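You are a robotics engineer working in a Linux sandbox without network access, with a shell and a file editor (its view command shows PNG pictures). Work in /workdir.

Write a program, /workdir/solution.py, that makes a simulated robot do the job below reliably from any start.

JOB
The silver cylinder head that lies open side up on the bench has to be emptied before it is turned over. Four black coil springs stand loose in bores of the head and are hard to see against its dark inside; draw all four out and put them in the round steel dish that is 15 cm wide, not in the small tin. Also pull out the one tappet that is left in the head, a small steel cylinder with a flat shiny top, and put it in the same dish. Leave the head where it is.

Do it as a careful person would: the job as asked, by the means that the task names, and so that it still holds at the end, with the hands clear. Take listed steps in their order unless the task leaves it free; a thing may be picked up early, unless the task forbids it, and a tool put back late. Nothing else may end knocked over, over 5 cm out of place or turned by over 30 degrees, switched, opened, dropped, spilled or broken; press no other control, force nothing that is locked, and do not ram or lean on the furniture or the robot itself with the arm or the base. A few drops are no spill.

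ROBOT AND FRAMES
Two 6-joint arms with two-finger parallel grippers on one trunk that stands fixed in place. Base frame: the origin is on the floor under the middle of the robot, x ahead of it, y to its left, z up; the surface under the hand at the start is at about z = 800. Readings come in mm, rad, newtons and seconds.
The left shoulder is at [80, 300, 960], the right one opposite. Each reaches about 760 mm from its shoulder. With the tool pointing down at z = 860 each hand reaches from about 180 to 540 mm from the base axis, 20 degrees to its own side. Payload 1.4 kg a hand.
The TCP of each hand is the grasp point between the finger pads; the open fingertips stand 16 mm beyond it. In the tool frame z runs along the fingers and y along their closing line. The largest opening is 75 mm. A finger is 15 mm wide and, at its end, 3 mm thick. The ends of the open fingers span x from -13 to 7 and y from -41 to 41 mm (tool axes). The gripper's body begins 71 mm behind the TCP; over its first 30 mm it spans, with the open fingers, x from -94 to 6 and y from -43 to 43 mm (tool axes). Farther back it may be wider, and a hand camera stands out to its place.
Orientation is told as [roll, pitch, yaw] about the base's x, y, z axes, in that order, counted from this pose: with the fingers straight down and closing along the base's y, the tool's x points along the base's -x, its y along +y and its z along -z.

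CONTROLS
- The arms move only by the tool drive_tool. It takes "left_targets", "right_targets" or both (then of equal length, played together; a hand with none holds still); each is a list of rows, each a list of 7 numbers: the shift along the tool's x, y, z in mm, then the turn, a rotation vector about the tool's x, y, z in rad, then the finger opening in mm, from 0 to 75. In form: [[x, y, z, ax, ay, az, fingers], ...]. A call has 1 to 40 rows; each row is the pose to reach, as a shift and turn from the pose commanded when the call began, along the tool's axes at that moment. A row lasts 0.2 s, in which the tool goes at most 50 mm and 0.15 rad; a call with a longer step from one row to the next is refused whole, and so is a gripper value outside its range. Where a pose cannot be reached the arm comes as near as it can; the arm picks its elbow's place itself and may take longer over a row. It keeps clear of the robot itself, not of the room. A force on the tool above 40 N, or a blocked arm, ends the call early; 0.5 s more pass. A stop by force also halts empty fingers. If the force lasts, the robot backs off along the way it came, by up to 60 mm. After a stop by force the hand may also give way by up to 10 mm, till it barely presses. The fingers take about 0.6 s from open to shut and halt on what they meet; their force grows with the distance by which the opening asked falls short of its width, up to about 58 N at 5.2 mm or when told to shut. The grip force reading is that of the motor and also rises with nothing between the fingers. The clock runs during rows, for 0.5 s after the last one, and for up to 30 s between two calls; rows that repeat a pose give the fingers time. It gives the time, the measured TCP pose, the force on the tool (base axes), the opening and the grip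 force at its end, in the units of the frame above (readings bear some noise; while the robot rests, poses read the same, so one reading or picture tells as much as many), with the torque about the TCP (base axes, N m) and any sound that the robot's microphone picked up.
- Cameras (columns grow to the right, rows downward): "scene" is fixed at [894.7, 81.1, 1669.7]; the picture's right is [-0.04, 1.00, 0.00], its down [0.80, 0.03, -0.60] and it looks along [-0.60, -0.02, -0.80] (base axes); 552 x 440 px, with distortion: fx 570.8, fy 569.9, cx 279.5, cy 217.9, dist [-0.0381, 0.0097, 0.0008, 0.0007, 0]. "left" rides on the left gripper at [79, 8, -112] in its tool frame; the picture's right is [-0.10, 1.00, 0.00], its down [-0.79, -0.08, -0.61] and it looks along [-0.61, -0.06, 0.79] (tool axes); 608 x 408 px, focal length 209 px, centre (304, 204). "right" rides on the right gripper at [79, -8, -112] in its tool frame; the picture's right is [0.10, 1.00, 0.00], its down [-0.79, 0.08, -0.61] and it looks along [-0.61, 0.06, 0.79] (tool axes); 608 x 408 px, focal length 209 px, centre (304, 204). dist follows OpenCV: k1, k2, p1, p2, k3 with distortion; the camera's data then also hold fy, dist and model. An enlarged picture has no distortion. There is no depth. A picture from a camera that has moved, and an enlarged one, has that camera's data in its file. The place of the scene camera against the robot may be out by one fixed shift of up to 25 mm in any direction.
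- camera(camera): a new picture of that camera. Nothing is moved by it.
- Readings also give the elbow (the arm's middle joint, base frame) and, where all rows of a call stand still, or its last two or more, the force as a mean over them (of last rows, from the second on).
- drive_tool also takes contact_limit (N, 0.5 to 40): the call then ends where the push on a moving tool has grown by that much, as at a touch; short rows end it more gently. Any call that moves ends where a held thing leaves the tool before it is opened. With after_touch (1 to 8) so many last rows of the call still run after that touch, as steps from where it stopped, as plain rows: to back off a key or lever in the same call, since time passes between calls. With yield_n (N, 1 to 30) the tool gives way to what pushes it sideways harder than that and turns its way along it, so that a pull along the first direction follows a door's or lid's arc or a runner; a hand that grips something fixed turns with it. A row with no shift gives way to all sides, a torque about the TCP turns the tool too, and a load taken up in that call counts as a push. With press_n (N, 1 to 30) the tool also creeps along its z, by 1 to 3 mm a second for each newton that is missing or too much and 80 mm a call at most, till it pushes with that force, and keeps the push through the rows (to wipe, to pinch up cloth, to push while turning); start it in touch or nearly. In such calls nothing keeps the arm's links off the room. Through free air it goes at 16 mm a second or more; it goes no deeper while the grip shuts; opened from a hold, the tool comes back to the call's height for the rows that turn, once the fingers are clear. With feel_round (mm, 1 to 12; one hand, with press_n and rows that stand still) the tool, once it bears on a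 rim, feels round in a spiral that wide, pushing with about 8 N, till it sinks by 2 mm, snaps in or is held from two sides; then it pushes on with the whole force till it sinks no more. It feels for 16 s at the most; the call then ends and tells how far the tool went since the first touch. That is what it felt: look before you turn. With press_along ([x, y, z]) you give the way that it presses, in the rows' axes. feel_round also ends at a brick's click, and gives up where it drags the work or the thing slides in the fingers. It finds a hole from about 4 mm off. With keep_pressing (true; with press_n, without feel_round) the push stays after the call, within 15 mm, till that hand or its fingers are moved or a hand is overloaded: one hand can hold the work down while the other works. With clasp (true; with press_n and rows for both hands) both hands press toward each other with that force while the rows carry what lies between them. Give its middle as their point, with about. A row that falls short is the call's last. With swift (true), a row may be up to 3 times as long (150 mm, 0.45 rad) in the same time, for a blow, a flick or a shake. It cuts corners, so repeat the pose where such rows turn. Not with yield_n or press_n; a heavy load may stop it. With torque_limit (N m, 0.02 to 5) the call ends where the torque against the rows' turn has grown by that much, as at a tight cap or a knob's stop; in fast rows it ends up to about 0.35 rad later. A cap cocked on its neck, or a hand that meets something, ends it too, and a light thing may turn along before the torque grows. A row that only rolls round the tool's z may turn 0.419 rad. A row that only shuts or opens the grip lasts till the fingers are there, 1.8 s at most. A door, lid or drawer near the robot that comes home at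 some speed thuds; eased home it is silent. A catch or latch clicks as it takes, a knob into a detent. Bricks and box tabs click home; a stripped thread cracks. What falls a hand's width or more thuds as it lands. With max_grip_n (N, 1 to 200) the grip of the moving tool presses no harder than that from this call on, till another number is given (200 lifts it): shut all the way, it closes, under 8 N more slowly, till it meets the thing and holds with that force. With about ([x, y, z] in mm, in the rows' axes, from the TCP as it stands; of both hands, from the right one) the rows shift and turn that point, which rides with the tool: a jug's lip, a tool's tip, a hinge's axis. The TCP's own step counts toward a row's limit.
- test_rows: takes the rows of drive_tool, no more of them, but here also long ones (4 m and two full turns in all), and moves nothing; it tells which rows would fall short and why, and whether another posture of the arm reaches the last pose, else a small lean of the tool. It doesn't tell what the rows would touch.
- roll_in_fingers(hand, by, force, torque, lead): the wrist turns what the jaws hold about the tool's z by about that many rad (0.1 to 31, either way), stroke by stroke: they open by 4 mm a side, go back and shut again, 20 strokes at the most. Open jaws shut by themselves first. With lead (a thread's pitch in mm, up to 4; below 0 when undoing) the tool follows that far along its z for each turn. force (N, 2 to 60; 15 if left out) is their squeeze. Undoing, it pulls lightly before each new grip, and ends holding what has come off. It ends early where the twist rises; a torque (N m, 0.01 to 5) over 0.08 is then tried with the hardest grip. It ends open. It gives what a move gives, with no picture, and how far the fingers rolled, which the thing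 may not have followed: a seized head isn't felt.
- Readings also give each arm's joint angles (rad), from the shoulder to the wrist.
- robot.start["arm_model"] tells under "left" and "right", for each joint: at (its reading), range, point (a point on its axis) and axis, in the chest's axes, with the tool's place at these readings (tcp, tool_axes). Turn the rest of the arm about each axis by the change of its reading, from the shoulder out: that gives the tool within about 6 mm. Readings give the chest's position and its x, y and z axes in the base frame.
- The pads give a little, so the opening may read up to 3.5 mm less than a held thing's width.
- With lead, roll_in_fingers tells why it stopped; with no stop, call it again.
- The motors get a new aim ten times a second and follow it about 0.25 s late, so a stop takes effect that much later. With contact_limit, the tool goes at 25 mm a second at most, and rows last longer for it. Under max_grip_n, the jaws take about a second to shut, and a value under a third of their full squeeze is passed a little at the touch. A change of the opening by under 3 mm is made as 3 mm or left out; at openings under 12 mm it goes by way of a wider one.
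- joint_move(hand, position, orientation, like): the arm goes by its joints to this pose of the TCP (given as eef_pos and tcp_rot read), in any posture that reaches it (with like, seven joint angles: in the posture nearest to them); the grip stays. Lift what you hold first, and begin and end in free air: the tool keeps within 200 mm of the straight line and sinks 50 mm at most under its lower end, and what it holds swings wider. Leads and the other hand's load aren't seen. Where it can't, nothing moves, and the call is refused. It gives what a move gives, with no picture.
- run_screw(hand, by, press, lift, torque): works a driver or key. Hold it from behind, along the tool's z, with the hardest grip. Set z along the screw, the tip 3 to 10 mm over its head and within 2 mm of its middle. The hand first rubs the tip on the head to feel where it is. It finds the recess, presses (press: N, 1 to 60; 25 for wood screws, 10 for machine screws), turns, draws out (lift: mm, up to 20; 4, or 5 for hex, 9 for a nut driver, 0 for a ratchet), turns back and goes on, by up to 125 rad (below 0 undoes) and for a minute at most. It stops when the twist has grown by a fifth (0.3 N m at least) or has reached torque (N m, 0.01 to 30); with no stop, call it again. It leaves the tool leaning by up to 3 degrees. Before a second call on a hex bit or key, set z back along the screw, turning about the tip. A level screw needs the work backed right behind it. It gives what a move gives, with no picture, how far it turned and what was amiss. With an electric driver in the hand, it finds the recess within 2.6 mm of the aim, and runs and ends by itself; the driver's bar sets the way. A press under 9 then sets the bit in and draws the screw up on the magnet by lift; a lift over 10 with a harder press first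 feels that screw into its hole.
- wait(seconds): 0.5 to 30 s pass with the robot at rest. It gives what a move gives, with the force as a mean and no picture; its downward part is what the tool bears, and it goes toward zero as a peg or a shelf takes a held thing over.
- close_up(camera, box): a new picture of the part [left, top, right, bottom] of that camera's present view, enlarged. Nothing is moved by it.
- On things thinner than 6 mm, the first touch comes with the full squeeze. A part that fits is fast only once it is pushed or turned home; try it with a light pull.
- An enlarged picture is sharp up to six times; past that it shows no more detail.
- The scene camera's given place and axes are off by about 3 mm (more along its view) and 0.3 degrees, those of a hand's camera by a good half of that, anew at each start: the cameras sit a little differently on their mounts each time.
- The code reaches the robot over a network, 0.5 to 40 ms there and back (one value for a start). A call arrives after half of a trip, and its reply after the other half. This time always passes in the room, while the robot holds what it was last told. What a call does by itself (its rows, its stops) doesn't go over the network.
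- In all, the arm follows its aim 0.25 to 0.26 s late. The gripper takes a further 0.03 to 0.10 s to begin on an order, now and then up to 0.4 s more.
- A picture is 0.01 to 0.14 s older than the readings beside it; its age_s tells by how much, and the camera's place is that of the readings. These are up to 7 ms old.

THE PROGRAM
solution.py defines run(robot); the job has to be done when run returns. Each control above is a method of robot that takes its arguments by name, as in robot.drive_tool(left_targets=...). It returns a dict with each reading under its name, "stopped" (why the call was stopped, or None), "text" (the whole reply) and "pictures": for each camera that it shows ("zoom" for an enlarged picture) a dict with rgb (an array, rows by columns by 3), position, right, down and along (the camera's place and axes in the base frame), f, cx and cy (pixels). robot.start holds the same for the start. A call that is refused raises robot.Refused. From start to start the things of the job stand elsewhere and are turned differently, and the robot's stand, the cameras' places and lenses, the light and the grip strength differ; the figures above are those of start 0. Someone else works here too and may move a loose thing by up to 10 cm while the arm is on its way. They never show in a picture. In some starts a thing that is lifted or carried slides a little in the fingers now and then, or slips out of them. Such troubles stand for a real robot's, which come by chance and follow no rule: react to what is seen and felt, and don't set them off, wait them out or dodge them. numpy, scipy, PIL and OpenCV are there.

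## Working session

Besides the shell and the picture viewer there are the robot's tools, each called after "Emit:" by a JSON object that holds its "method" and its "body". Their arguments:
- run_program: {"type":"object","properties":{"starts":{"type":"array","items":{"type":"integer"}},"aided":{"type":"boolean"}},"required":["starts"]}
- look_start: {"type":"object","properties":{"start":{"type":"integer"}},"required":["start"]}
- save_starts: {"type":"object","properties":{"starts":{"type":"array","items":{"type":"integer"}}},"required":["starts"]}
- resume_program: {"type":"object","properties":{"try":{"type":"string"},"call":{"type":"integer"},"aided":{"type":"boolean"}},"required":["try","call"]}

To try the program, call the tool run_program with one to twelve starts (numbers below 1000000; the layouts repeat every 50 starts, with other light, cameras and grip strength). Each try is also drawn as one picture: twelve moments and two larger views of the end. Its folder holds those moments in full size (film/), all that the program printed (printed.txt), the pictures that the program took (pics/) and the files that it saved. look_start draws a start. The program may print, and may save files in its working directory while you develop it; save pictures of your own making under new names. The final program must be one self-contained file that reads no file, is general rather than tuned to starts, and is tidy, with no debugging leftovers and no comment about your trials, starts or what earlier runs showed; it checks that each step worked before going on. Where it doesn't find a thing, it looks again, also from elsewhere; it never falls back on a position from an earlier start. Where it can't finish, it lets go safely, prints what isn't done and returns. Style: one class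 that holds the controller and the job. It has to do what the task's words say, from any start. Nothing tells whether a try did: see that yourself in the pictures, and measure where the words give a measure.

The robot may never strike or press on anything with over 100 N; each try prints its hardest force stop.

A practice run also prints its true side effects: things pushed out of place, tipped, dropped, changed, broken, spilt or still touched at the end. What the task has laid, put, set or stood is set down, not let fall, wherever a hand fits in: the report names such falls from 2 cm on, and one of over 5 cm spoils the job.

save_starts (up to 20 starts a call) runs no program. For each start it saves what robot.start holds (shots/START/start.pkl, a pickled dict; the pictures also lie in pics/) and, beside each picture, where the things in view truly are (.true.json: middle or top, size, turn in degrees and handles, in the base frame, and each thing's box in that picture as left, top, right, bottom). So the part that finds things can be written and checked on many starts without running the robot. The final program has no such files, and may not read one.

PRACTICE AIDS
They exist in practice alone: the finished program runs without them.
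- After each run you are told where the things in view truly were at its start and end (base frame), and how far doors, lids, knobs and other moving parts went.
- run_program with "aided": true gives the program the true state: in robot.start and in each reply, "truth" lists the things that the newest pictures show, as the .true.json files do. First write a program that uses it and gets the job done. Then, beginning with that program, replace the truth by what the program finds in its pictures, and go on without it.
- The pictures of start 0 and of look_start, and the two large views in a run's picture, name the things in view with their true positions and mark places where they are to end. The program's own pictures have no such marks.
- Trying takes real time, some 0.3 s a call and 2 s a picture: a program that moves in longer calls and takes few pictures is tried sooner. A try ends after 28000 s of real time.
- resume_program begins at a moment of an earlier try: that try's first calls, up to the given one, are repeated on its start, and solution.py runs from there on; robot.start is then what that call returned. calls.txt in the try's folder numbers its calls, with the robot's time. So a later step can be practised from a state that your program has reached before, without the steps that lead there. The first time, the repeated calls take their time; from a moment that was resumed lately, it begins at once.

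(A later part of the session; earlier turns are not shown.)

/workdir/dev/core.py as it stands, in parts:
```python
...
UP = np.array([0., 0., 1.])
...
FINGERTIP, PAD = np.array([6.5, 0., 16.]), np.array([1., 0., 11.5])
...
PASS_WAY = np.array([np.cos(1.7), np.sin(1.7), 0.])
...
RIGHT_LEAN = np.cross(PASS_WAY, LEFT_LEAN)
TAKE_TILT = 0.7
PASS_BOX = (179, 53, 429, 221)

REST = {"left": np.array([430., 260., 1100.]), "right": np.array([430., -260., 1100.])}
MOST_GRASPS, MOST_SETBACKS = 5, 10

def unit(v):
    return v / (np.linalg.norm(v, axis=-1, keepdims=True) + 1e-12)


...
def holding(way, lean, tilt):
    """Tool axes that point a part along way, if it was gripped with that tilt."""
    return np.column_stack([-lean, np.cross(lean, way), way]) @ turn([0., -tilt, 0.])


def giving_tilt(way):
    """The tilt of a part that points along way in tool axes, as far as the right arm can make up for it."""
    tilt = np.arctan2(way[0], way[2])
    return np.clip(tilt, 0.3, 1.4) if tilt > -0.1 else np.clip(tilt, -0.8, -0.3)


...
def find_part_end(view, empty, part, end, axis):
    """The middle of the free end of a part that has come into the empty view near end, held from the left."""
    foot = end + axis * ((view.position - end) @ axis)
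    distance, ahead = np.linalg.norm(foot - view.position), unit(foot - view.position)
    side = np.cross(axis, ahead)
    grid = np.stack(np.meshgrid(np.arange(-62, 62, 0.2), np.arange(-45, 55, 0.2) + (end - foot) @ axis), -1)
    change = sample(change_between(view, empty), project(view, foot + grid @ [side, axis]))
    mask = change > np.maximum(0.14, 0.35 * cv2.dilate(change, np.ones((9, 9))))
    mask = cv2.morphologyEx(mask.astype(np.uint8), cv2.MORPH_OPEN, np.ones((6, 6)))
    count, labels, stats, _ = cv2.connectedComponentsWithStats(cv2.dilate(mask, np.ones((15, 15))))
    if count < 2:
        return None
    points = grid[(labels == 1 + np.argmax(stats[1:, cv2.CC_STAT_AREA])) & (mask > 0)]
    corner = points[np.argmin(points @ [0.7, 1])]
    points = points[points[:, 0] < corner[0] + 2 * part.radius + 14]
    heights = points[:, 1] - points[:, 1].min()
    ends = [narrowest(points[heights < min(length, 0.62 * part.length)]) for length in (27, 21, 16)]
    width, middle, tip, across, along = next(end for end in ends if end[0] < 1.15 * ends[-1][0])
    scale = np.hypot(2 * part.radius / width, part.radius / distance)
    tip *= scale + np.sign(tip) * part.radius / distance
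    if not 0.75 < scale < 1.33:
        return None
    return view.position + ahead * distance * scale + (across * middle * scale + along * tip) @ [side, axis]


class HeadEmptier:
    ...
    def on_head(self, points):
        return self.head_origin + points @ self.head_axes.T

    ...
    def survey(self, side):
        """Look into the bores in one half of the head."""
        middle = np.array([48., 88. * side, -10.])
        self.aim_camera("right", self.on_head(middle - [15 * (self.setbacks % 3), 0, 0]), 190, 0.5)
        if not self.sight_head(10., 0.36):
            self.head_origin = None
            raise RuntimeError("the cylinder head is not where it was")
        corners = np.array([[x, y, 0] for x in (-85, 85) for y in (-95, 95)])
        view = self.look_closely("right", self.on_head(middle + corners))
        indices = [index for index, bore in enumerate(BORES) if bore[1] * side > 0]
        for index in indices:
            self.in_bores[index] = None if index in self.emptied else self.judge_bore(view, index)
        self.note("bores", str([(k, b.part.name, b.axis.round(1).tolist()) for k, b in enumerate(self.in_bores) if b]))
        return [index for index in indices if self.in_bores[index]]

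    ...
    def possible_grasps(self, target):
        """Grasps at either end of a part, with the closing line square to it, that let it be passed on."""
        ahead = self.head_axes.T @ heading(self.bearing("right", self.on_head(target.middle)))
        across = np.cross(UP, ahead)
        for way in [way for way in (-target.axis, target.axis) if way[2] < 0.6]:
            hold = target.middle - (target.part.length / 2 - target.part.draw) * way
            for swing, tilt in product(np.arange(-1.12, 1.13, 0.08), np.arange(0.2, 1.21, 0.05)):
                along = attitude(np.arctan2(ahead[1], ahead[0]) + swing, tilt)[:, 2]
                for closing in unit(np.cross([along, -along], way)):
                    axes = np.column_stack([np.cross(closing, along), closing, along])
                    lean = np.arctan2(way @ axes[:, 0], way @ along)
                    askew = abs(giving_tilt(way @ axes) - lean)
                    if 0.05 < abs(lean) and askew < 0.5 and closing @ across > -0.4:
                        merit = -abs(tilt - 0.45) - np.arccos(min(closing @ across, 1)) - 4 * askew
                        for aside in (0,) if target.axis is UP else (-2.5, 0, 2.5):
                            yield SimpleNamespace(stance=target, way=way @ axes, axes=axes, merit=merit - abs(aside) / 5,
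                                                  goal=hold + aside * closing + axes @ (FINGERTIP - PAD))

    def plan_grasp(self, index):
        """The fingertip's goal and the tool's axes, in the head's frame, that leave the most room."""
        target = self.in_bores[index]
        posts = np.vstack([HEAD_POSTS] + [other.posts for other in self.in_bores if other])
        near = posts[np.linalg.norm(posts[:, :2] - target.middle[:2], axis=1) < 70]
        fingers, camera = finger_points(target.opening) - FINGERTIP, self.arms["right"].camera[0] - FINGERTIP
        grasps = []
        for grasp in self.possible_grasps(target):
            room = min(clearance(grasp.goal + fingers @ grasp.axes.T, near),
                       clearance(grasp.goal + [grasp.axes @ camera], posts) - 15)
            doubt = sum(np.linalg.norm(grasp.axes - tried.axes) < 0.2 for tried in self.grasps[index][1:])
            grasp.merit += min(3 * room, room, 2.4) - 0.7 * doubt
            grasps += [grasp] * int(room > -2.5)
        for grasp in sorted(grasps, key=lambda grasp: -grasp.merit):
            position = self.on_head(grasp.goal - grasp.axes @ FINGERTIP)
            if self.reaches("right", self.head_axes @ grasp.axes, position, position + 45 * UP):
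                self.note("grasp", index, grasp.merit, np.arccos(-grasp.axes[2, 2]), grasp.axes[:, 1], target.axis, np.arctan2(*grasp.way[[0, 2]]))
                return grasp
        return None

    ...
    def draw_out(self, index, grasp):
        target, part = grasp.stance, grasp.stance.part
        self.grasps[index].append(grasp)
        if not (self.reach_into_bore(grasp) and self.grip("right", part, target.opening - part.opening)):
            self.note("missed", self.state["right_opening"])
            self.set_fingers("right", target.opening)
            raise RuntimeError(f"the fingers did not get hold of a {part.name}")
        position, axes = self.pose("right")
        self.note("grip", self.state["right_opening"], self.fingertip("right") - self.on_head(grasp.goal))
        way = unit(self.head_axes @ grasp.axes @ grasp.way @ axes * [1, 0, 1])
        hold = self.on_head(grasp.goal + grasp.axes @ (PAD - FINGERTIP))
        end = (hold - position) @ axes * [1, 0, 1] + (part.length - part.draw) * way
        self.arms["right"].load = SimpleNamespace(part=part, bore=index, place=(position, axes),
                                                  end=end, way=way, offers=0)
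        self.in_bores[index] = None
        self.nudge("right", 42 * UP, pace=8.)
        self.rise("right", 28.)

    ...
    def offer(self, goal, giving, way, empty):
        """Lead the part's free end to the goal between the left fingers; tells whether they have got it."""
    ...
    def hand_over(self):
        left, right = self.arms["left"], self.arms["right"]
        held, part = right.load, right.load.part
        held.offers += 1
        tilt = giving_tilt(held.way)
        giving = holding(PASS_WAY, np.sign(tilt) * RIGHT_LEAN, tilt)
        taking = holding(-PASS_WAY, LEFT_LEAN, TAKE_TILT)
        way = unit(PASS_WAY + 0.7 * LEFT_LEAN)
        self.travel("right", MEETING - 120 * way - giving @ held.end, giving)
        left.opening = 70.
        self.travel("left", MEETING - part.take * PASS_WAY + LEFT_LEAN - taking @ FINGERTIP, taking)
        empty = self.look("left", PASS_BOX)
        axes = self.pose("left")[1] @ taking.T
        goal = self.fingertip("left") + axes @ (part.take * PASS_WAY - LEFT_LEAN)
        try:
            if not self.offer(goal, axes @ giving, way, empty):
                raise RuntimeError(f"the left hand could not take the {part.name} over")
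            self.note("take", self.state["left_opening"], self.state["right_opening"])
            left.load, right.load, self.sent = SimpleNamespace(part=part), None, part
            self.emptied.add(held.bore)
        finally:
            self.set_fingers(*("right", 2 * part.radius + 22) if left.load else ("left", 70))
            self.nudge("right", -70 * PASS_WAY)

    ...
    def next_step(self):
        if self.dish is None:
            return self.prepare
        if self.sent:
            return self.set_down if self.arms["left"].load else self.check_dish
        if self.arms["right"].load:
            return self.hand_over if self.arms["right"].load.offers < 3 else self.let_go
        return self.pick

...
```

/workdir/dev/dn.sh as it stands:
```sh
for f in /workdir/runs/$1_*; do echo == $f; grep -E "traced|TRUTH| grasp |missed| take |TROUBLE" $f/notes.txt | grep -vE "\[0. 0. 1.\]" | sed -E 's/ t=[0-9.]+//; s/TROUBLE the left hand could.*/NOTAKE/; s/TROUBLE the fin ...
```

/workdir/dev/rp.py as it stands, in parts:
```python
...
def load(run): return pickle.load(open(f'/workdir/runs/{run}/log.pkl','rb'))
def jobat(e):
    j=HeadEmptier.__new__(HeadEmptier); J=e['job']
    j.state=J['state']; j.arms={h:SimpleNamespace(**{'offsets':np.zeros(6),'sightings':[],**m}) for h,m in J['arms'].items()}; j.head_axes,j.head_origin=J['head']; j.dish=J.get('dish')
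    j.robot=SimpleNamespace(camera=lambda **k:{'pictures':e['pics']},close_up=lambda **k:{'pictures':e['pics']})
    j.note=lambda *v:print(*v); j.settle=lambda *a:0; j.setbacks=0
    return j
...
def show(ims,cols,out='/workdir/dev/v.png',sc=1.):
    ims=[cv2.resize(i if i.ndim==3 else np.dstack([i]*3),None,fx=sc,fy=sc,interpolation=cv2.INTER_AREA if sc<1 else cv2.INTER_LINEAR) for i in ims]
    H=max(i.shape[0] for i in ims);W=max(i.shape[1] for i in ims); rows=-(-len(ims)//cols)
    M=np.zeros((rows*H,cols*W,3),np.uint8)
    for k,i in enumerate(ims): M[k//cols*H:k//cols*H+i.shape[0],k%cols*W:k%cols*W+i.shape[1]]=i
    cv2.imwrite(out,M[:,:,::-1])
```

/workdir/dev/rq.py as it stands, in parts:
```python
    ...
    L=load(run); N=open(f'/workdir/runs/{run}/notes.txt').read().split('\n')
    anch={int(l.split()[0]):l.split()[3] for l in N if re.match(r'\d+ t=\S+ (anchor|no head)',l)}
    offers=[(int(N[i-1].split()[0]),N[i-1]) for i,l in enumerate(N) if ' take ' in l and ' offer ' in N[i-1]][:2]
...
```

Emit:
{"method": "run_program", "body": {"starts": [212,213,214,216,217], "aided": true}}

```text
start 212: the program ran to its end; ended at 1293 s after 882 calls; force stops 0; side effects: valve spring was let fall 5 cm into its place; picture: runs/032_start212/film.png
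truly, at the start (base frame, mm): valve spring middle [483.0, -196.0, 916.0], turned -90.0 degrees; spring dish top [561.0, 285.0, 814.0], turned -121.0 degrees; valve spring middle [483.0, -142.0, 916.0], turned -90.0 degrees; valve spring middle [483.0, -108.0, 916.0], turned -90.0 degrees; valve spring middle [483.0, -56.0, 916.0], turned -90.0 degrees; number one tappet middle [482.0, -21.0, 907.0], turned -90.0 degrees; spring dish middle [561.0, 285.0, 821.0], turned -121.0 degrees; twin-cam cylinder head middle [488.0, -170.0, 880.0], turned -90.0 degrees; cotton rag middle [751.0, 557.0, 817.0], its own corners [[822.0, 660.0, 801.0], [843.0, 517.0, 801.0], [763.0, 592.0, 847.0], [615.0, 662.0, 801.0]], 23% lying open
truly, at the end (base frame, mm): valve spring middle [555.0, 245.0, 835.0], turned 134.0 degrees; spring dish top [561.0, 285.0, 814.0], turned -121.0 degrees; valve spring middle [461.0, -111.0, 919.0], turned 0.0 degrees; valve spring middle [595.0, 306.0, 835.0], turned -138.0 degrees; valve spring middle [591.0, 263.0, 835.0], turned -151.0 degrees; number one tappet middle [559.0, 323.0, 826.0], turned -109.0 degrees; twin-cam cylinder head middle [488.0, -170.0, 880.0], turned -90.0 degrees; spring dish middle [561.0, 285.0, 821.0], turned -121.0 degrees; stripped engine middle [858.0, -428.0, 1102.0], turned -115.0 degrees
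truly, parts that move: flywheel turns from 0 (shut) to 360 (open) degrees: -0 at the start, -0 to -0 on the way, -0 at the end
Setback: test drop
Setback: test drop
Setback: test drop
Setback: a spring slipped out of the right hand
Setback: the fingers did not get hold of a spring
Setback: test drop
Setback: the left hand could not take the spring over
Setback: the left hand could not take the spring over
Setback: the left hand could not take the spring over
Setback: a spring slipped out of the right hand
Setback: the fingers did not get hold of a spring
Setback: no spring is to be seen within the fingers' reach
Setback: the fingers did not get hold of a spring
Setback: no spring is to be seen within the fingers' reach
Setback: no spring is to be seen within the fingers' reach
Setback: no spring is to be seen within the fingers' reach
Setback: no spring is to be seen within the fingers' reach
Setback: no spring is to be seen within the fingers' reach
Not done. Not seen in the dish: spring.

start 213: the program ran to its end; ended at 917 s after 566 calls; force stops 0; side effects: none; picture: runs/032_start213/film.png
truly, at the start (base frame, mm): valve spring middle [533.0, -196.0, 916.0], turned -90.0 degrees; spring dish top [615.0, 299.0, 814.0], turned 129.0 degrees; valve spring middle [533.0, -142.0, 916.0], turned -90.0 degrees; valve spring middle [533.0, -108.0, 916.0], turned -90.0 degrees; valve spring middle [533.0, -56.0, 916.0], turned -90.0 degrees; number one tappet middle [532.0, -21.0, 907.0], turned -90.0 degrees; spring dish middle [615.0, 299.0, 821.0], turned 129.0 degrees; twin-cam cylinder head middle [538.0, -170.0, 880.0], turned -90.0 degrees
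truly, at the end (base frame, mm): valve spring middle [611.0, 337.0, 835.0], turned -119.0 degrees; spring dish top [615.0, 299.0, 814.0], turned 129.0 degrees; valve spring middle [608.0, 261.0, 835.0], turned -160.0 degrees; valve spring middle [649.0, 321.0, 835.0], turned 178.0 degrees; valve spring middle [648.0, 278.0, 835.0], turned -156.0 degrees; number one tappet middle [588.0, 300.0, 826.0], turned -116.0 degrees; twin-cam cylinder head middle [538.0, -170.0, 880.0], turned -90.0 degrees; spring dish middle [615.0, 299.0, 821.0], turned 129.0 degrees
truly, parts that move: flywheel turns from 0 (shut) to 360 (open) degrees: -0 at the start, -0 to -0 on the way, -0 at the end
Setback: test drop
Setback: test drop
Setback: test drop
Setback: test drop
Setback: the left hand could not take the spring over
Setback: the left hand could not take the spring over
Setback: the left hand could not take the spring over
Done: all five parts are in the dish.

start 214: the program ran to its end; ended at 820 s after 548 calls; force stops 0; side effects: none; picture: runs/032_start214/film.png
truly, at the start (base frame, mm): valve spring middle [583.0, -246.0, 916.0], turned -90.0 degrees; spring dish top [613.0, 190.0, 814.0], turned 119.0 degrees; valve spring middle [583.0, -192.0, 916.0], turned -90.0 degrees; valve spring middle [583.0, -158.0, 916.0], turned -90.0 degrees; valve spring middle [583.0, -106.0, 916.0], turned -90.0 degrees; number one tappet middle [582.0, -71.0, 907.0], turned -90.0 degrees; spring dish middle [613.0, 190.0, 821.0], turned 119.0 degrees; twin-cam cylinder head middle [588.0, -220.0, 880.0], turned -90.0 degrees
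truly, at the end (base frame, mm): valve spring middle [617.0, 228.0, 835.0], turned 168.0 degrees; spring dish top [613.0, 190.0, 814.0], turned 119.0 degrees; valve spring middle [613.0, 151.0, 835.0], turned -11.0 degrees; valve spring middle [646.0, 208.0, 835.0], turned 170.0 degrees; valve spring middle [642.0, 162.0, 835.0], turned -102.0 degrees; number one tappet middle [586.0, 196.0, 826.0], turned -131.0 degrees; twin-cam cylinder head middle [588.0, -220.0, 880.0], turned -90.0 degrees; spring dish middle [613.0, 190.0, 821.0], turned 119.0 degrees
truly, parts that move: flywheel turns from 0 (shut) to 360 (open) degrees: -0 at the start, -0 to -0 on the way, -0 at the end
Setback: test drop
Setback: the fingers did not get hold of a spring
Setback: test drop
Setback: test drop
Setback: a spring slipped out of the right hand
Setback: test drop
Done: all five parts are in the dish.

start 216: the program ran to its end; ended at 1283 s after 790 calls; force stops 0; side effects: none; picture: runs/032_start216/film.png
truly, at the start (base frame, mm): valve spring middle [483.0, -146.0, 916.0], turned -90.0 degrees; spring dish top [427.0, 333.0, 814.0], turned 1.0 degrees; valve spring middle [483.0, -92.0, 916.0], turned -90.0 degrees; valve spring middle [483.0, -58.0, 916.0], turned -90.0 degrees; valve spring middle [483.0, -6.0, 916.0], turned -90.0 degrees; number one tappet middle [482.0, 29.0, 907.0], turned -90.0 degrees; spring dish middle [427.0, 333.0, 821.0], turned 1.0 degrees; twin-cam cylinder head middle [488.0, -120.0, 880.0], turned -90.0 degrees
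truly, at the end (base frame, mm): valve spring middle [491.0, -146.0, 918.0], turned -83.0 degrees; spring dish top [427.0, 333.0, 814.0], turned 1.0 degrees; valve spring middle [432.0, 295.0, 835.0], turned -153.0 degrees; valve spring middle [455.0, 358.0, 835.0], turned -82.0 degrees; valve spring middle [462.0, 314.0, 835.0], turned -83.0 degrees; number one tappet middle [420.0, 370.0, 826.0], turned -109.0 degrees; spring dish middle [427.0, 333.0, 821.0], turned 1.0 degrees; twin-cam cylinder head middle [488.0, -120.0, 880.0], turned -90.0 degrees; stripped engine middle [858.0, -378.0, 1102.0], turned -115.0 degrees
truly, parts that move: flywheel turns from 0 (shut) to 360 (open) degrees: -0 at the start, -0 to -0 on the way, -0 at the end
Setback: test drop
Setback: test drop
Setback: test drop
Setback: test drop
Setback: the left hand could not take the spring over
Setback: the left hand could not take the spring over
Setback: the left hand could not take the spring over
Setback: the left hand could not take the spring over
Setback: the left hand could not take the spring over
Setback: the left hand could not take the spring over
Setback: the fingers did not get hold of a spring
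Setback: the left hand could not take the spring over
Setback: the left hand could not take the spring over
Setback: the left hand could not take the spring over
Setback: no spring is to be seen within the fingers' reach
Setback: no spring is to be seen within the fingers' reach
Setback: no spring is to be seen within the fingers' reach
Setback: no spring is to be seen within the fingers' reach
Not done. Not seen in the dish: spring.

start 217: the program ran to its end; ended at 734 s after 494 calls; force stops 0; side effects: none; picture: runs/032_start217/film.png
truly, at the start (base frame, mm): valve spring middle [533.0, -246.0, 916.0], turned -90.0 degrees; spring dish top [451.0, 164.0, 814.0], turned -169.0 degrees; valve spring middle [533.0, -192.0, 916.0], turned -90.0 degrees; valve spring middle [533.0, -158.0, 916.0], turned -90.0 degrees; valve spring middle [533.0, -106.0, 916.0], turned -90.0 degrees; number one tappet middle [532.0, -71.0, 907.0], turned -90.0 degrees; spring dish middle [451.0, 164.0, 821.0], turned -169.0 degrees; twin-cam cylinder head middle [538.0, -220.0, 880.0], turned -90.0 degrees
truly, at the end (base frame, mm): valve spring middle [458.0, 201.0, 835.0], turned 119.0 degrees; spring dish top [451.0, 164.0, 814.0], turned -169.0 degrees; valve spring middle [437.0, 128.0, 835.0], turned -47.0 degrees; valve spring middle [486.0, 175.0, 835.0], turned 75.0 degrees; valve spring middle [477.0, 132.0, 835.0], turned 56.0 degrees; number one tappet middle [426.0, 173.0, 826.0], turned -136.0 degrees; twin-cam cylinder head middle [538.0, -220.0, 880.0], turned -90.0 degrees; spring dish middle [451.0, 164.0, 821.0], turned -169.0 degrees
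truly, parts that move: flywheel turns from 0 (shut) to 360 (open) degrees: -0 at the start, -0 to -0 on the way, -0 at the end
Setback: test drop
Setback: test drop
Setback: test drop
Setback: test drop
Done: all five parts are in the dish.
```

```bash
cd /workdir && bash dev/dn.sh 032 | grep -v "^$" | cut -c1-800 | head -40
```

```text
== /workdir/runs/032_start212
43 DROP
60 traced 6 [12.1 3.1 0.6] [ 0. -0. 1.] 0.19;60 TRUTH [([11, 3, 0], 0)];60 grasp 6 2.39 0.45 0.45;94 take 22.80 22.80;138 DROP
159 traced 5 [ -0.5 -1.5 -10.5] [-0.05 0. 1. ] 0.17;159 TRUTH [];190 take 21.60 21.30;234 DROP
255 traced 4 [ -8. 0.5 -11. ] [-0.76 0.05 0.65] 0.12;255 TRUTH [([-10, 1, -10], 49)];255 grasp 4 1.15 0.45 -0.41;272 TROUBLE a spring slipped out of the right hand;289 traced 4 [ -5.2 0.9 -19.8] [-0.43 -0.33 0.84] 0.05;289 TRUTH [([-22, 31, -11], 90)];289 grasp 4 0.51 0.20 -0.44;305 missed 31.80;306 NOHOLD;325 traced 4 [ -8.4 -1.3 -13.2] [-0.49 -0.33 0.8 ] 0.03;325 TRUTH [([-22, 31, -9], 75)];354 DROP
372 traced 3 [ -8.4 -1.8 -11.5] [-0.96 -0.17 0.23] 0.16;372 TRUTH [([-10, -2, -11], 107), ([-22, 83, -9], 75)];372 grasp 3 0.86 0.45 -0.99;      3 405 NOTAKE;465 traced 3 [ 4.2 -7.2 -11.2] [ 0.48 -0.79 0.38] 0.13;465 TRUTH [([3, -8, -12], 114), ([-22, 85, -11], 90)];465 grasp 3 1.06 0.40 1.43;483 TROUBLE a spring slipped out of the right hand;500 traced 3 [ -8.4 2.3 -10.5] [-0.65 0.23 0.73] 0.14;500 TRUTH [([-9, 2, -11], 41), ([-22, 85, -11], 90)];500 grasp 3 -0.07 0.35 -0.86;515 missed 31.80;516 NOHOLD;535 traced 3 [ -8.2 2. -11.5] [-0.63 0.2 0.75] 0.15;535 TRUTH [([-9, 2, -11], 41), ([-22, 85, -11], 90)];535 grasp 3 -0.56 0.35 -0.70;567 take 21.60 21.30;603 traced 4 [ -7.5 -0.8 -14.3] [-0.49 -0.35 0.8 ] 0.04;603 TRUTH [([-22, 33, -11], 90)];656 take 26.70 26.70;692 traced 4 [ -8.3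 -0.8 -
== /workdir/runs/032_start213
42 DROP
59 traced 6 [-11.2 33.8 0.2] [0.56 0.83 0.03] 0.14;59 TRUTH [([-12, 34, 0], 90)];59 grasp 6 -0.44 0.90 -0.77;94 take 23.10 22.80;138 DROP
157 traced 5 [-17.1 9.6 -1.3] [-0.53 -0.04 0.85] 0.09;157 TRUTH [([-21, 8, -1], 21)];157 grasp 5 1.80 0.85 0.30;195 take 21.80 21.40;239 DROP
258 traced 4 [-19.8 9.5 1.1] [-0.35 0.04 0.93] 0.13;258 TRUTH [([-22, 9, -1], 16)];258 grasp 4 2.03 0.65 0.31;289 take 23.10 22.80;338 DROP
355 traced 3 [ 10.6 -16.4 -10.5] [0.32 0.94 0.12] 0.11;355 TRUTH [([9, -18, -10], 90)];355 grasp 3 0.30 0.70 -1.00;      3 387 NOTAKE;447 traced 3 [ 13.1 -16. -9.4] [0.29 0.95 0.09] 0.13;447 TRUTH [([13, -18, -10], 90)];447 grasp 3 0.65 0.85 -0.84;482 take 22.40 22.40;543 take 26.40 26.70;
== /workdir/runs/032_start214
42 DROP
59 traced 6 [19.8 -1.2 -8. ] [-0.78 -0.12 0.62] 0.17;59 TRUTH [([28, -5, -18], 136)];59 grasp 6 -0.27 0.70 -0.25;75 missed 0.00;76 NOHOLD;95 traced 6 [ 23.6 -2.2 -11. ] [-0.76 -0.12 0.63] 0.17;95 TRUTH [([29, -6, -18], 136)];95 grasp 6 -2.09 1.00 0.14;126 take 21.70 21.20;170 DROP
191 traced 5 [-15.2 -10.3 -0.7] [-0.62 -0.01 0.79] 0.09;191 TRUTH [([-22, -9, -1], 20)];191 grasp 5 1.70 0.95 0.29;226 take 21.60 21.30;270 DROP
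289 traced 4 [-11.3 -6.8 -0.7] [-0.66 -0.16 0.74] 0.07;289 TRUTH [([-22, -8, -1], 20)];289 grasp 4 2.04 0.50 -0.24;305 TROUBLE a spring slipped out of the right hand;322 traced 4 [-15.1 -8. 2.6] [-0.67 -0.09 0.74] 0.08;322 TRUTH [([-22, -8, -1], 14)];322 grasp 4 2.15 0.45 -0.30;362 take 21.80 21.50;412 DROP
430 traced 3 [ -0.3 -2.4 -10.2] [-0.1 -0.02 0.99] 0.15;430 TRUTH [];464 take 21.70 21.60;523 take 26.50 26.70;
== /workdir/runs/032_start216
44 DROP
62 traced 6 [ -2.3 7.9 -10.5] [-0.28 0.54 0.79] 0.13;62 TRUTH [([-4, 8, -11], 38)];62 grasp 6 1.13 0.55 1.13;99 take 22.00 21.60;143 DROP
162 traced 5 [ 0.7 0.6 -11.3] [-0.03 0.02 1. ] 0.16;162 TRUTH [];196 take 21.60 21.60;241 DROP
260 traced 4 [13. 17. 0.8] [ 0.01 -0.01 1. ] 0.18;260 TRUTH [([12, 17, 0], 0)];260 grasp 4 2.36 0.45 0.45;295 take 23.00 23.00;345 DROP
366 traced 3 [ 8.2 2.5 -11.9] [0.9 0.17 0.39] 0.10;366 TRUTH [([8, 1, -12], 62)];366 grasp 3 -5.33 0.70 -1.28;      3 400 NOTAKE;460 traced 3 [ 8. 2.5 -11.6] [0.88 0.17 0.43] 0.10;460 TRUTH [([8, 1, -12], 58)];460 grasp 3 -6.52 0.75 -1.27;      3 493 NOTAKE;556 traced 3 [ 8.6 1.7 -11.5] [0.93 0.06 0.37] 0.11;556 TRUTH [([8, 0, -12], 64)];556 grasp 3 -2.81 0.60 1.78;571 missed 31.30;572 NOHOLD;591 traced 3 [ 8.9 1.9 -11.8] [0.93 0.09 0.36] 0.10;591 TRUTH [([8, 0, -12], 64)];591 grasp 3 -4.65 0.85 -1.09;      3 624 NOTAKE;717 take 26.60 26.60;      4 748 TROUBLE no spring is to be seen within the fingers' reach;
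== /workdir/runs/032_start217
43 DROP
60 traced 6 [ 0.3 2.1 -10.6] [-0.06 -0.01 1. ] 0.15;60 TRUTH [];95 take 23.00 23.00;140 DROP
159 traced 5 [ 8.9 -3.1 -11.6] [ 0.7 -0.28 0.66] 0.07;159 TRUTH [([8, -2, -11], 54)];159 grasp 5 0.87 0.50 1.35;210 take 22.00 22.00;254 DROP
273 traced 4 [ -6. 5.2 -11.2] [-0.58 0.35 0.73] 0.11;273 TRUTH [([-7, 5, -11], 39)];273 grasp 4 1.75 0.45 -0.30;305 take 23.00 22.70;355 DROP
374 traced 3 [ 0.4 -1.5 -11.2] [-0.04 0. 1. ] 0.17;374 TRUTH [];407 take 21.60 21.60;469 take 26.30 26.60;
```

```bash
cd /workdir/dev && python3 - <<'EOF'
from rp import *
import re
ims=[]
for run in ('032_start212','032_start213','032_start216'):
    L=load(run); N=open(f'../runs/{run}/notes.txt').read().split('\n')
    T=[k for k,l in enumerate(N) if 'could not take' in l][::3]
    for k in T[:2]:
        n=int(N[k].split()[0]); g=max(i for i in range(k) if ' grip ' in N[i]); a=int(N[g].split()[0])
        print(run,[re.sub(r'\d+ t=\S+ ','',l)[:70] for l in N[g:k]][:9])
        S=[e for e in L if a<e['n']<=n and e['call']=='close_up']
        ims+=[e['pics']['zoom']['rgb'] for e in (S[1],S[2],S[-1])]
show(ims,3,sc=.65)
EOF
```

```text
032_start212 ['grip 21.60 [0.27 0.95 0.56]', 'offer False False', 'offer False False', 'offer False False']
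032_start213 ['grip 22.10 [ 0.34 -0.35 -0.35]', 'offer False False', 'offer False False', 'offer False False']
032_start216 ['grip 21.60 [4.  2.4 3.2]', 'offer False False', 'offer False False', 'offer False False']
032_start216 ['grip 21.20 [ 3.5 -0.8  3.1]', 'offer False False', 'offer False False', 'offer False False']
```

View /workdir/dev/v.png

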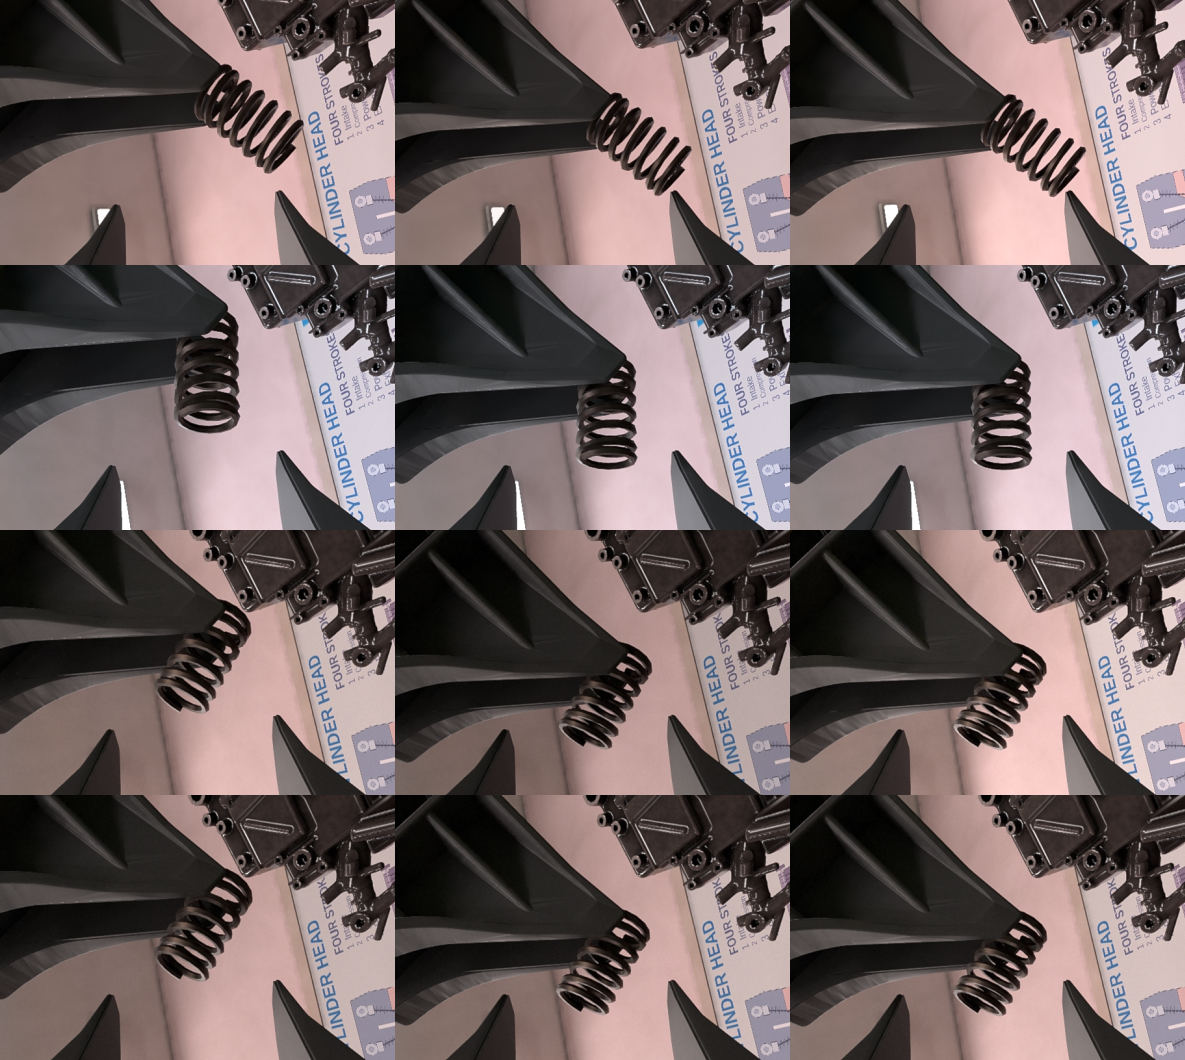

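```bash
cd /workdir/dev && cp core.py core_v9.py && python3 - <<'EOF'
s=open('core.py').read()
def rep(a,b,n=1):
    global s
    assert s.count(a)==n,(a,s.count(a))
    s=s.replace(a,b)
rep('''def giving_tilt(way):
    """The tilt of a part that points along way in tool axes, as far as the right arm can make up for it."""
    tilt = np.arctan2(way[0], way[2])
''','''def giving_tilt(tilt):
    """A part's tilt in the right fingers, as far as the arm can make up for it; below 0 with the hand rolled over."""
''')
rep('''                    askew = abs(giving_tilt(way @ axes) - lean)
''','''                    askew = abs(giving_tilt(lean) - lean)
''')
a=s.index("                    if 0.05 < abs(lean) and"); b=s.index("    def plan_grasp(self")
s=s[:a]+'''                    if abs(lean) < 0.05 or askew > 0.5 or closing @ across < -0.4:
                        continue
                    awkward = abs(tilt - 0.45) + np.arccos(min(closing @ across, 1)) + 4 * askew + (lean < 0)
                    for aside in (0,) if target.axis is UP else (-4, -2, 0, 2, 4):
                        yield SimpleNamespace(stance=target, way=way, axes=axes, merit=-awkward - abs(aside) / 5,
                                              goal=hold + aside * closing + axes @ (FINGERTIP - PAD))

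'''+s[b:]
rep("np.arctan2(*grasp.way[[0, 2]]))","np.arctan2(*(grasp.way @ grasp.axes)[[0, 2]]))")
a=s.index("        way = unit(self.head_axes @ grasp.axes @ grasp.way"); b=s.index("        self.in_bores[index] = None\n        self.nudge")
s=s[:a]+'''        way = self.head_axes @ grasp.way @ axes
        hold = (self.on_head(grasp.goal + grasp.axes @ (PAD - FINGERTIP)) - position) @ axes * [1, 0, 1]
        self.arms["right"].load = SimpleNamespace(part=part, bore=index, place=(position, axes), hold=hold,
                                                  tilt=np.arctan2(way[0], way[2]), swivels=list(SWIVELS))
'''+s[b:]
rep('''        held.offers += 1
        tilt = giving_tilt(held.way)
        giving = holding(PASS_WAY, np.sign(tilt) * RIGHT_LEAN, tilt)
''','''        tilt = held.tilt + held.swivels.pop(0)
        held.way = np.array([np.sin(tilt), 0., np.cos(tilt)])
        held.end = held.hold + (part.length - part.draw) * held.way
        giving = holding(PASS_WAY, np.sign(giving_tilt(tilt)) * RIGHT_LEAN, giving_tilt(tilt))
''')
rep("self.arms[\"right\"].load.offers < 3","self.arms[\"right\"].load.swivels")
rep("PASS_BOX = (179, 53, 429, 221)\n","PASS_BOX = (179, 53, 429, 221)\n# How far the part is taken to have swivelled in the right fingers, offer by offer.\nSWIVELS = (0., 0.6, -0.6, 0.)\n")
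rep("MOST_GRASPS, MOST_SETBACKS = 5, 10","MOST_GRASPS, MOST_SETBACKS = 6, 14")
rep("for length in (27, 21, 16)]","for length in (27, 21, 16, 11)]")
rep("2 * part.radius + 14]","2 * part.radius + 12]")
open('core.py','w').write(s)
EOF
grep -n "def find_part_end" -A 26 core.py | tail -16; cat tp2.py | head -40
```

```text
531-        return None
532-    points = grid[(labels == 1 + np.argmax(stats[1:, cv2.CC_STAT_AREA])) & (mask > 0)]
533-    corner = points[np.argmin(points @ [0.7, 1])]
534-    points = points[points[:, 0] < corner[0] + 2 * part.radius + 12]
535-    heights = points[:, 1] - points[:, 1].min()
536-    ends = [narrowest(points[heights < min(length, 0.62 * part.length)]) for length in (27, 21, 16, 11)]
537-    width, middle, tip, across, along = next(end for end in ends if end[0] < 1.15 * ends[-1][0])
538-    scale = np.hypot(2 * part.radius / width, part.radius / distance)
539-    tip *= scale + np.sign(tip) * part.radius / distance
540-    if not 0.75 < scale < 1.33:
541-        return None
542-    return view.position + ahead * distance * scale + (across * middle * scale + along * tip) @ [side, axis]
543-
544-
545-class HeadEmptier:
546-    """The right hand draws the parts out of the head; the left takes them over and stands them in the dish."""
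from rp import *
import time
for r in (108,109,110,111,112,105):
    L=load(f'019_start{r}'); print(r)
    es=[e for e in L if e['pics'] and e['call']=='close_up' and e['kw']['camera']=='right'][1:]
    inb=[None]*16
    for e,side in zip(es[-4:-2],(1,-1)):
        j,v=viewat(e); j.grasps=[[] for _ in BORES]; j.in_bores=inb
        for k in range(3,8): j.grasps[k]=[SimpleNamespace(stance=stance(TAPPET if k==7 else SPRING,BORES[k]),axes=np.eye(3))]
        t=time.time()
        for k,b in enumerate(BORES):
            if b[1]*side>0: inb[k]=j.judge_bore(v,k)
    for k in (6,5,4,3,7):
        j.in_bores=[b if i==k or i<k and k<7 or (i==7) else None for i,b in enumerate(inb)]
        if inb[k] and not j.plan_grasp(k): print('none',k,inb[k].axis)
print(time.time()-t)
```

```bash
cd /workdir && ls && ls dev runs && wc -l dev/core.py && cat dev/mk.sh dev/dn.sh dev/exp_drop4.py
```

```text
__pycache__
dev
pics
runs
shots
solution.py
start0
dev:
ba.pkl
ba.py
chk.py
circ.py
clr.py
clr2.py
core.py
core_t.py
core_v1.py
core_v2.py
core_v3.py
core_v4.py
core_v5.py
core_v6.py
core_v7.py
core_v8.py
core_v9.py
db.py
dn.sh
ends.py
err.pkl
exp.py
exp2.py
exp_drop.py
exp_drop2.py
exp_drop3.py
exp_drop4.py
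exp_stray.py
final.py
final_v1.py
fing.py
fp.py
ho.py
hs.py
hs2.py
jo.py
jo2.py
jo3.py
jo4.py
jq.py
lay.py
lib0.py
m0.png
m1.png
m2.png
m3.png
meas.py
mg.py
mg2.py
mk.sh
mont.py
o1.txt
o2.txt
o3.txt
o4.txt
rect.py
rep.py
rp.py
rq.py
seq.py
sl.py
st.py
st10.py
st11.py
st2.py
st3.py
st4.py
st5.py
st6.py
st7.py
st8.py
st9.py
strays.pkl
summ.py
syn.py
t1.py
t1.txt
t119.py
t119b.py
t2.py
t3.py
t4.py
tb.py
tc.py
td.py
td2.py
tf.py
tg.py
tg2.py
th.py
tl.py
tl2.py
tl3.py
tl4.py
tp.py
tp2.py
track.py
ts.py
v.png
v2.png
v58.py
vd.py
vh.py
vs.py
vs2.py
wrap.py

runs:
003_start0
003_start14
003_start3
004_start0
005_start1
005_start10
005_start12
005_start21
005_start22
005_start23
005_start26
005_start9
006_start11
006_start14
006_start3
006_start6
006_start9
007_start0
007_start13
007_start26
007_start5
008_start0
008_start6
008_start9
009_start0
009_start6
010_start0
010_start9
011_start0
011_start16
011_start23
011_start6
012_start1
012_start11
012_start16
012_start2
012_start3
012_start6
013_start56
013_start59
013_start60
013_start61
013_start64
013_start66
013_start67
013_start72
013_start73
013_start78
014_start52
014_start56
014_start66
014_start71
014_start73
014_start78
015_start50
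015_start51
015_start53
015_start54
015_start55
015_start56
015_start57
015_start58
015_start62
015_start63
015_start65
015_start68
016_start100
016_start51
016_start55
016_start58
017_start101
017_start102
017_start106
017_start58
018_start103
018_start104
018_start107
019_start105
019_start108
019_start109
019_start110
019_start111
019_start112
020_start113
020_start114
020_start115
021_start116
021_start121
021_start123
021_start156
022_start117
022_start118
022_start119
022_start120
023_start119
023_start122
023_start124
023_start158
024_start120
024_start125
024_start126
024_start127
024_start129
025_start109
025_start110
025_start111
025_start125
026_start159
026_start160
026_start175
026_start176
026_start177
026_start179
027_start30
027_start31
027_start32
027_start33
027_start34
028_start31
029_start181
029_start182
029_start183
029_start184
029_start200
029_start201
029_start202
029_start203
030_start204
030_start205
030_start206
030_start207
030_start208
030_start209
030_start210
030_start211
031_start212
031_start213
031_start214
031_start215
032_start212
032_start213
032_start214
032_start216
032_start217
1190 dev/core.py
cd /workdir; cat dev/core.py dev/wrap.py ${1:-dev/exp.py} > solution.py; python3 -m py_compile solution.py
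for f in /workdir/runs/$1_*; do echo == $f; grep -E "traced|TRUTH| grasp |missed| take |TROUBLE" $f/notes.txt | grep -vE "\[0. 0. 1.\]" | sed -E 's/ t=[0-9.]+//; s/TROUBLE the left hand could.*/NOTAKE/; s/TROUBLE the fingers.*/NOHOLD/;s/TROUBLE test drop/DROP/; s/ +/ /g; s/\(\[[-0-9, ]+, -14\], 0\),? ?//g; s/(grasp [0-9] [-0-9.]+ [0-9.]+) .*\]/\1/' | uniq -f1 -c | sed -E 's/^ +1 //' | tr '\n' ';' | sed 's/DROP;/DROP\n/g' | cut -c1-900; echo; done
def run(robot):
    def body(j):
        rnd = np.random.default_rng(int(abs(robot.start['right_eef_pos'][0]) * 10 + abs(robot.start['left_eef_pos'][1]) * 1000))
        nudge, done = j.nudge, set()
        globals()['MOST_SETBACKS'] = 18
        h = [np.array(t['centre']) for t in robot.start['truth'] if 'cylinder head' in t['name']][0] + [-5, 0, 50]
        def nudge2(hand, offset, *a, **k):
            load = j.arms['right'].load
            if hand == 'right' and np.allclose(offset, 42 * UP) and load.part is SPRING and load.bore not in done:
                done.add(load.bore)
                nudge('right', 25 * UP, pace=8.)
                nudge('right', rnd.uniform(13, 45) * UP + rnd.uniform(8, 24) * heading(rnd.uniform(0, 6.28)), pace=8.)
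                j.set_fingers('right', 36)
                j.arms['right'].load = None
                raise RuntimeError('test drop')
            nudge(hand, offset, *a, **k)
        tr = j.trace_spring
        def trace(index):
            r = tr(index)
            j.note('TRUTH', str([(np.round(np.array(t['centre']) - h - BORES[index]).astype(int).tolist(), t['tilt']) for t in j.robot.log[-1]['reply'].get('truth', []) if 'valve spring' in t['name'] and t['centre'][1] < 100]))
            return r
        j.nudge, j.trace_spring = nudge2, trace
        j.run()
    dev_run(robot, body)
```

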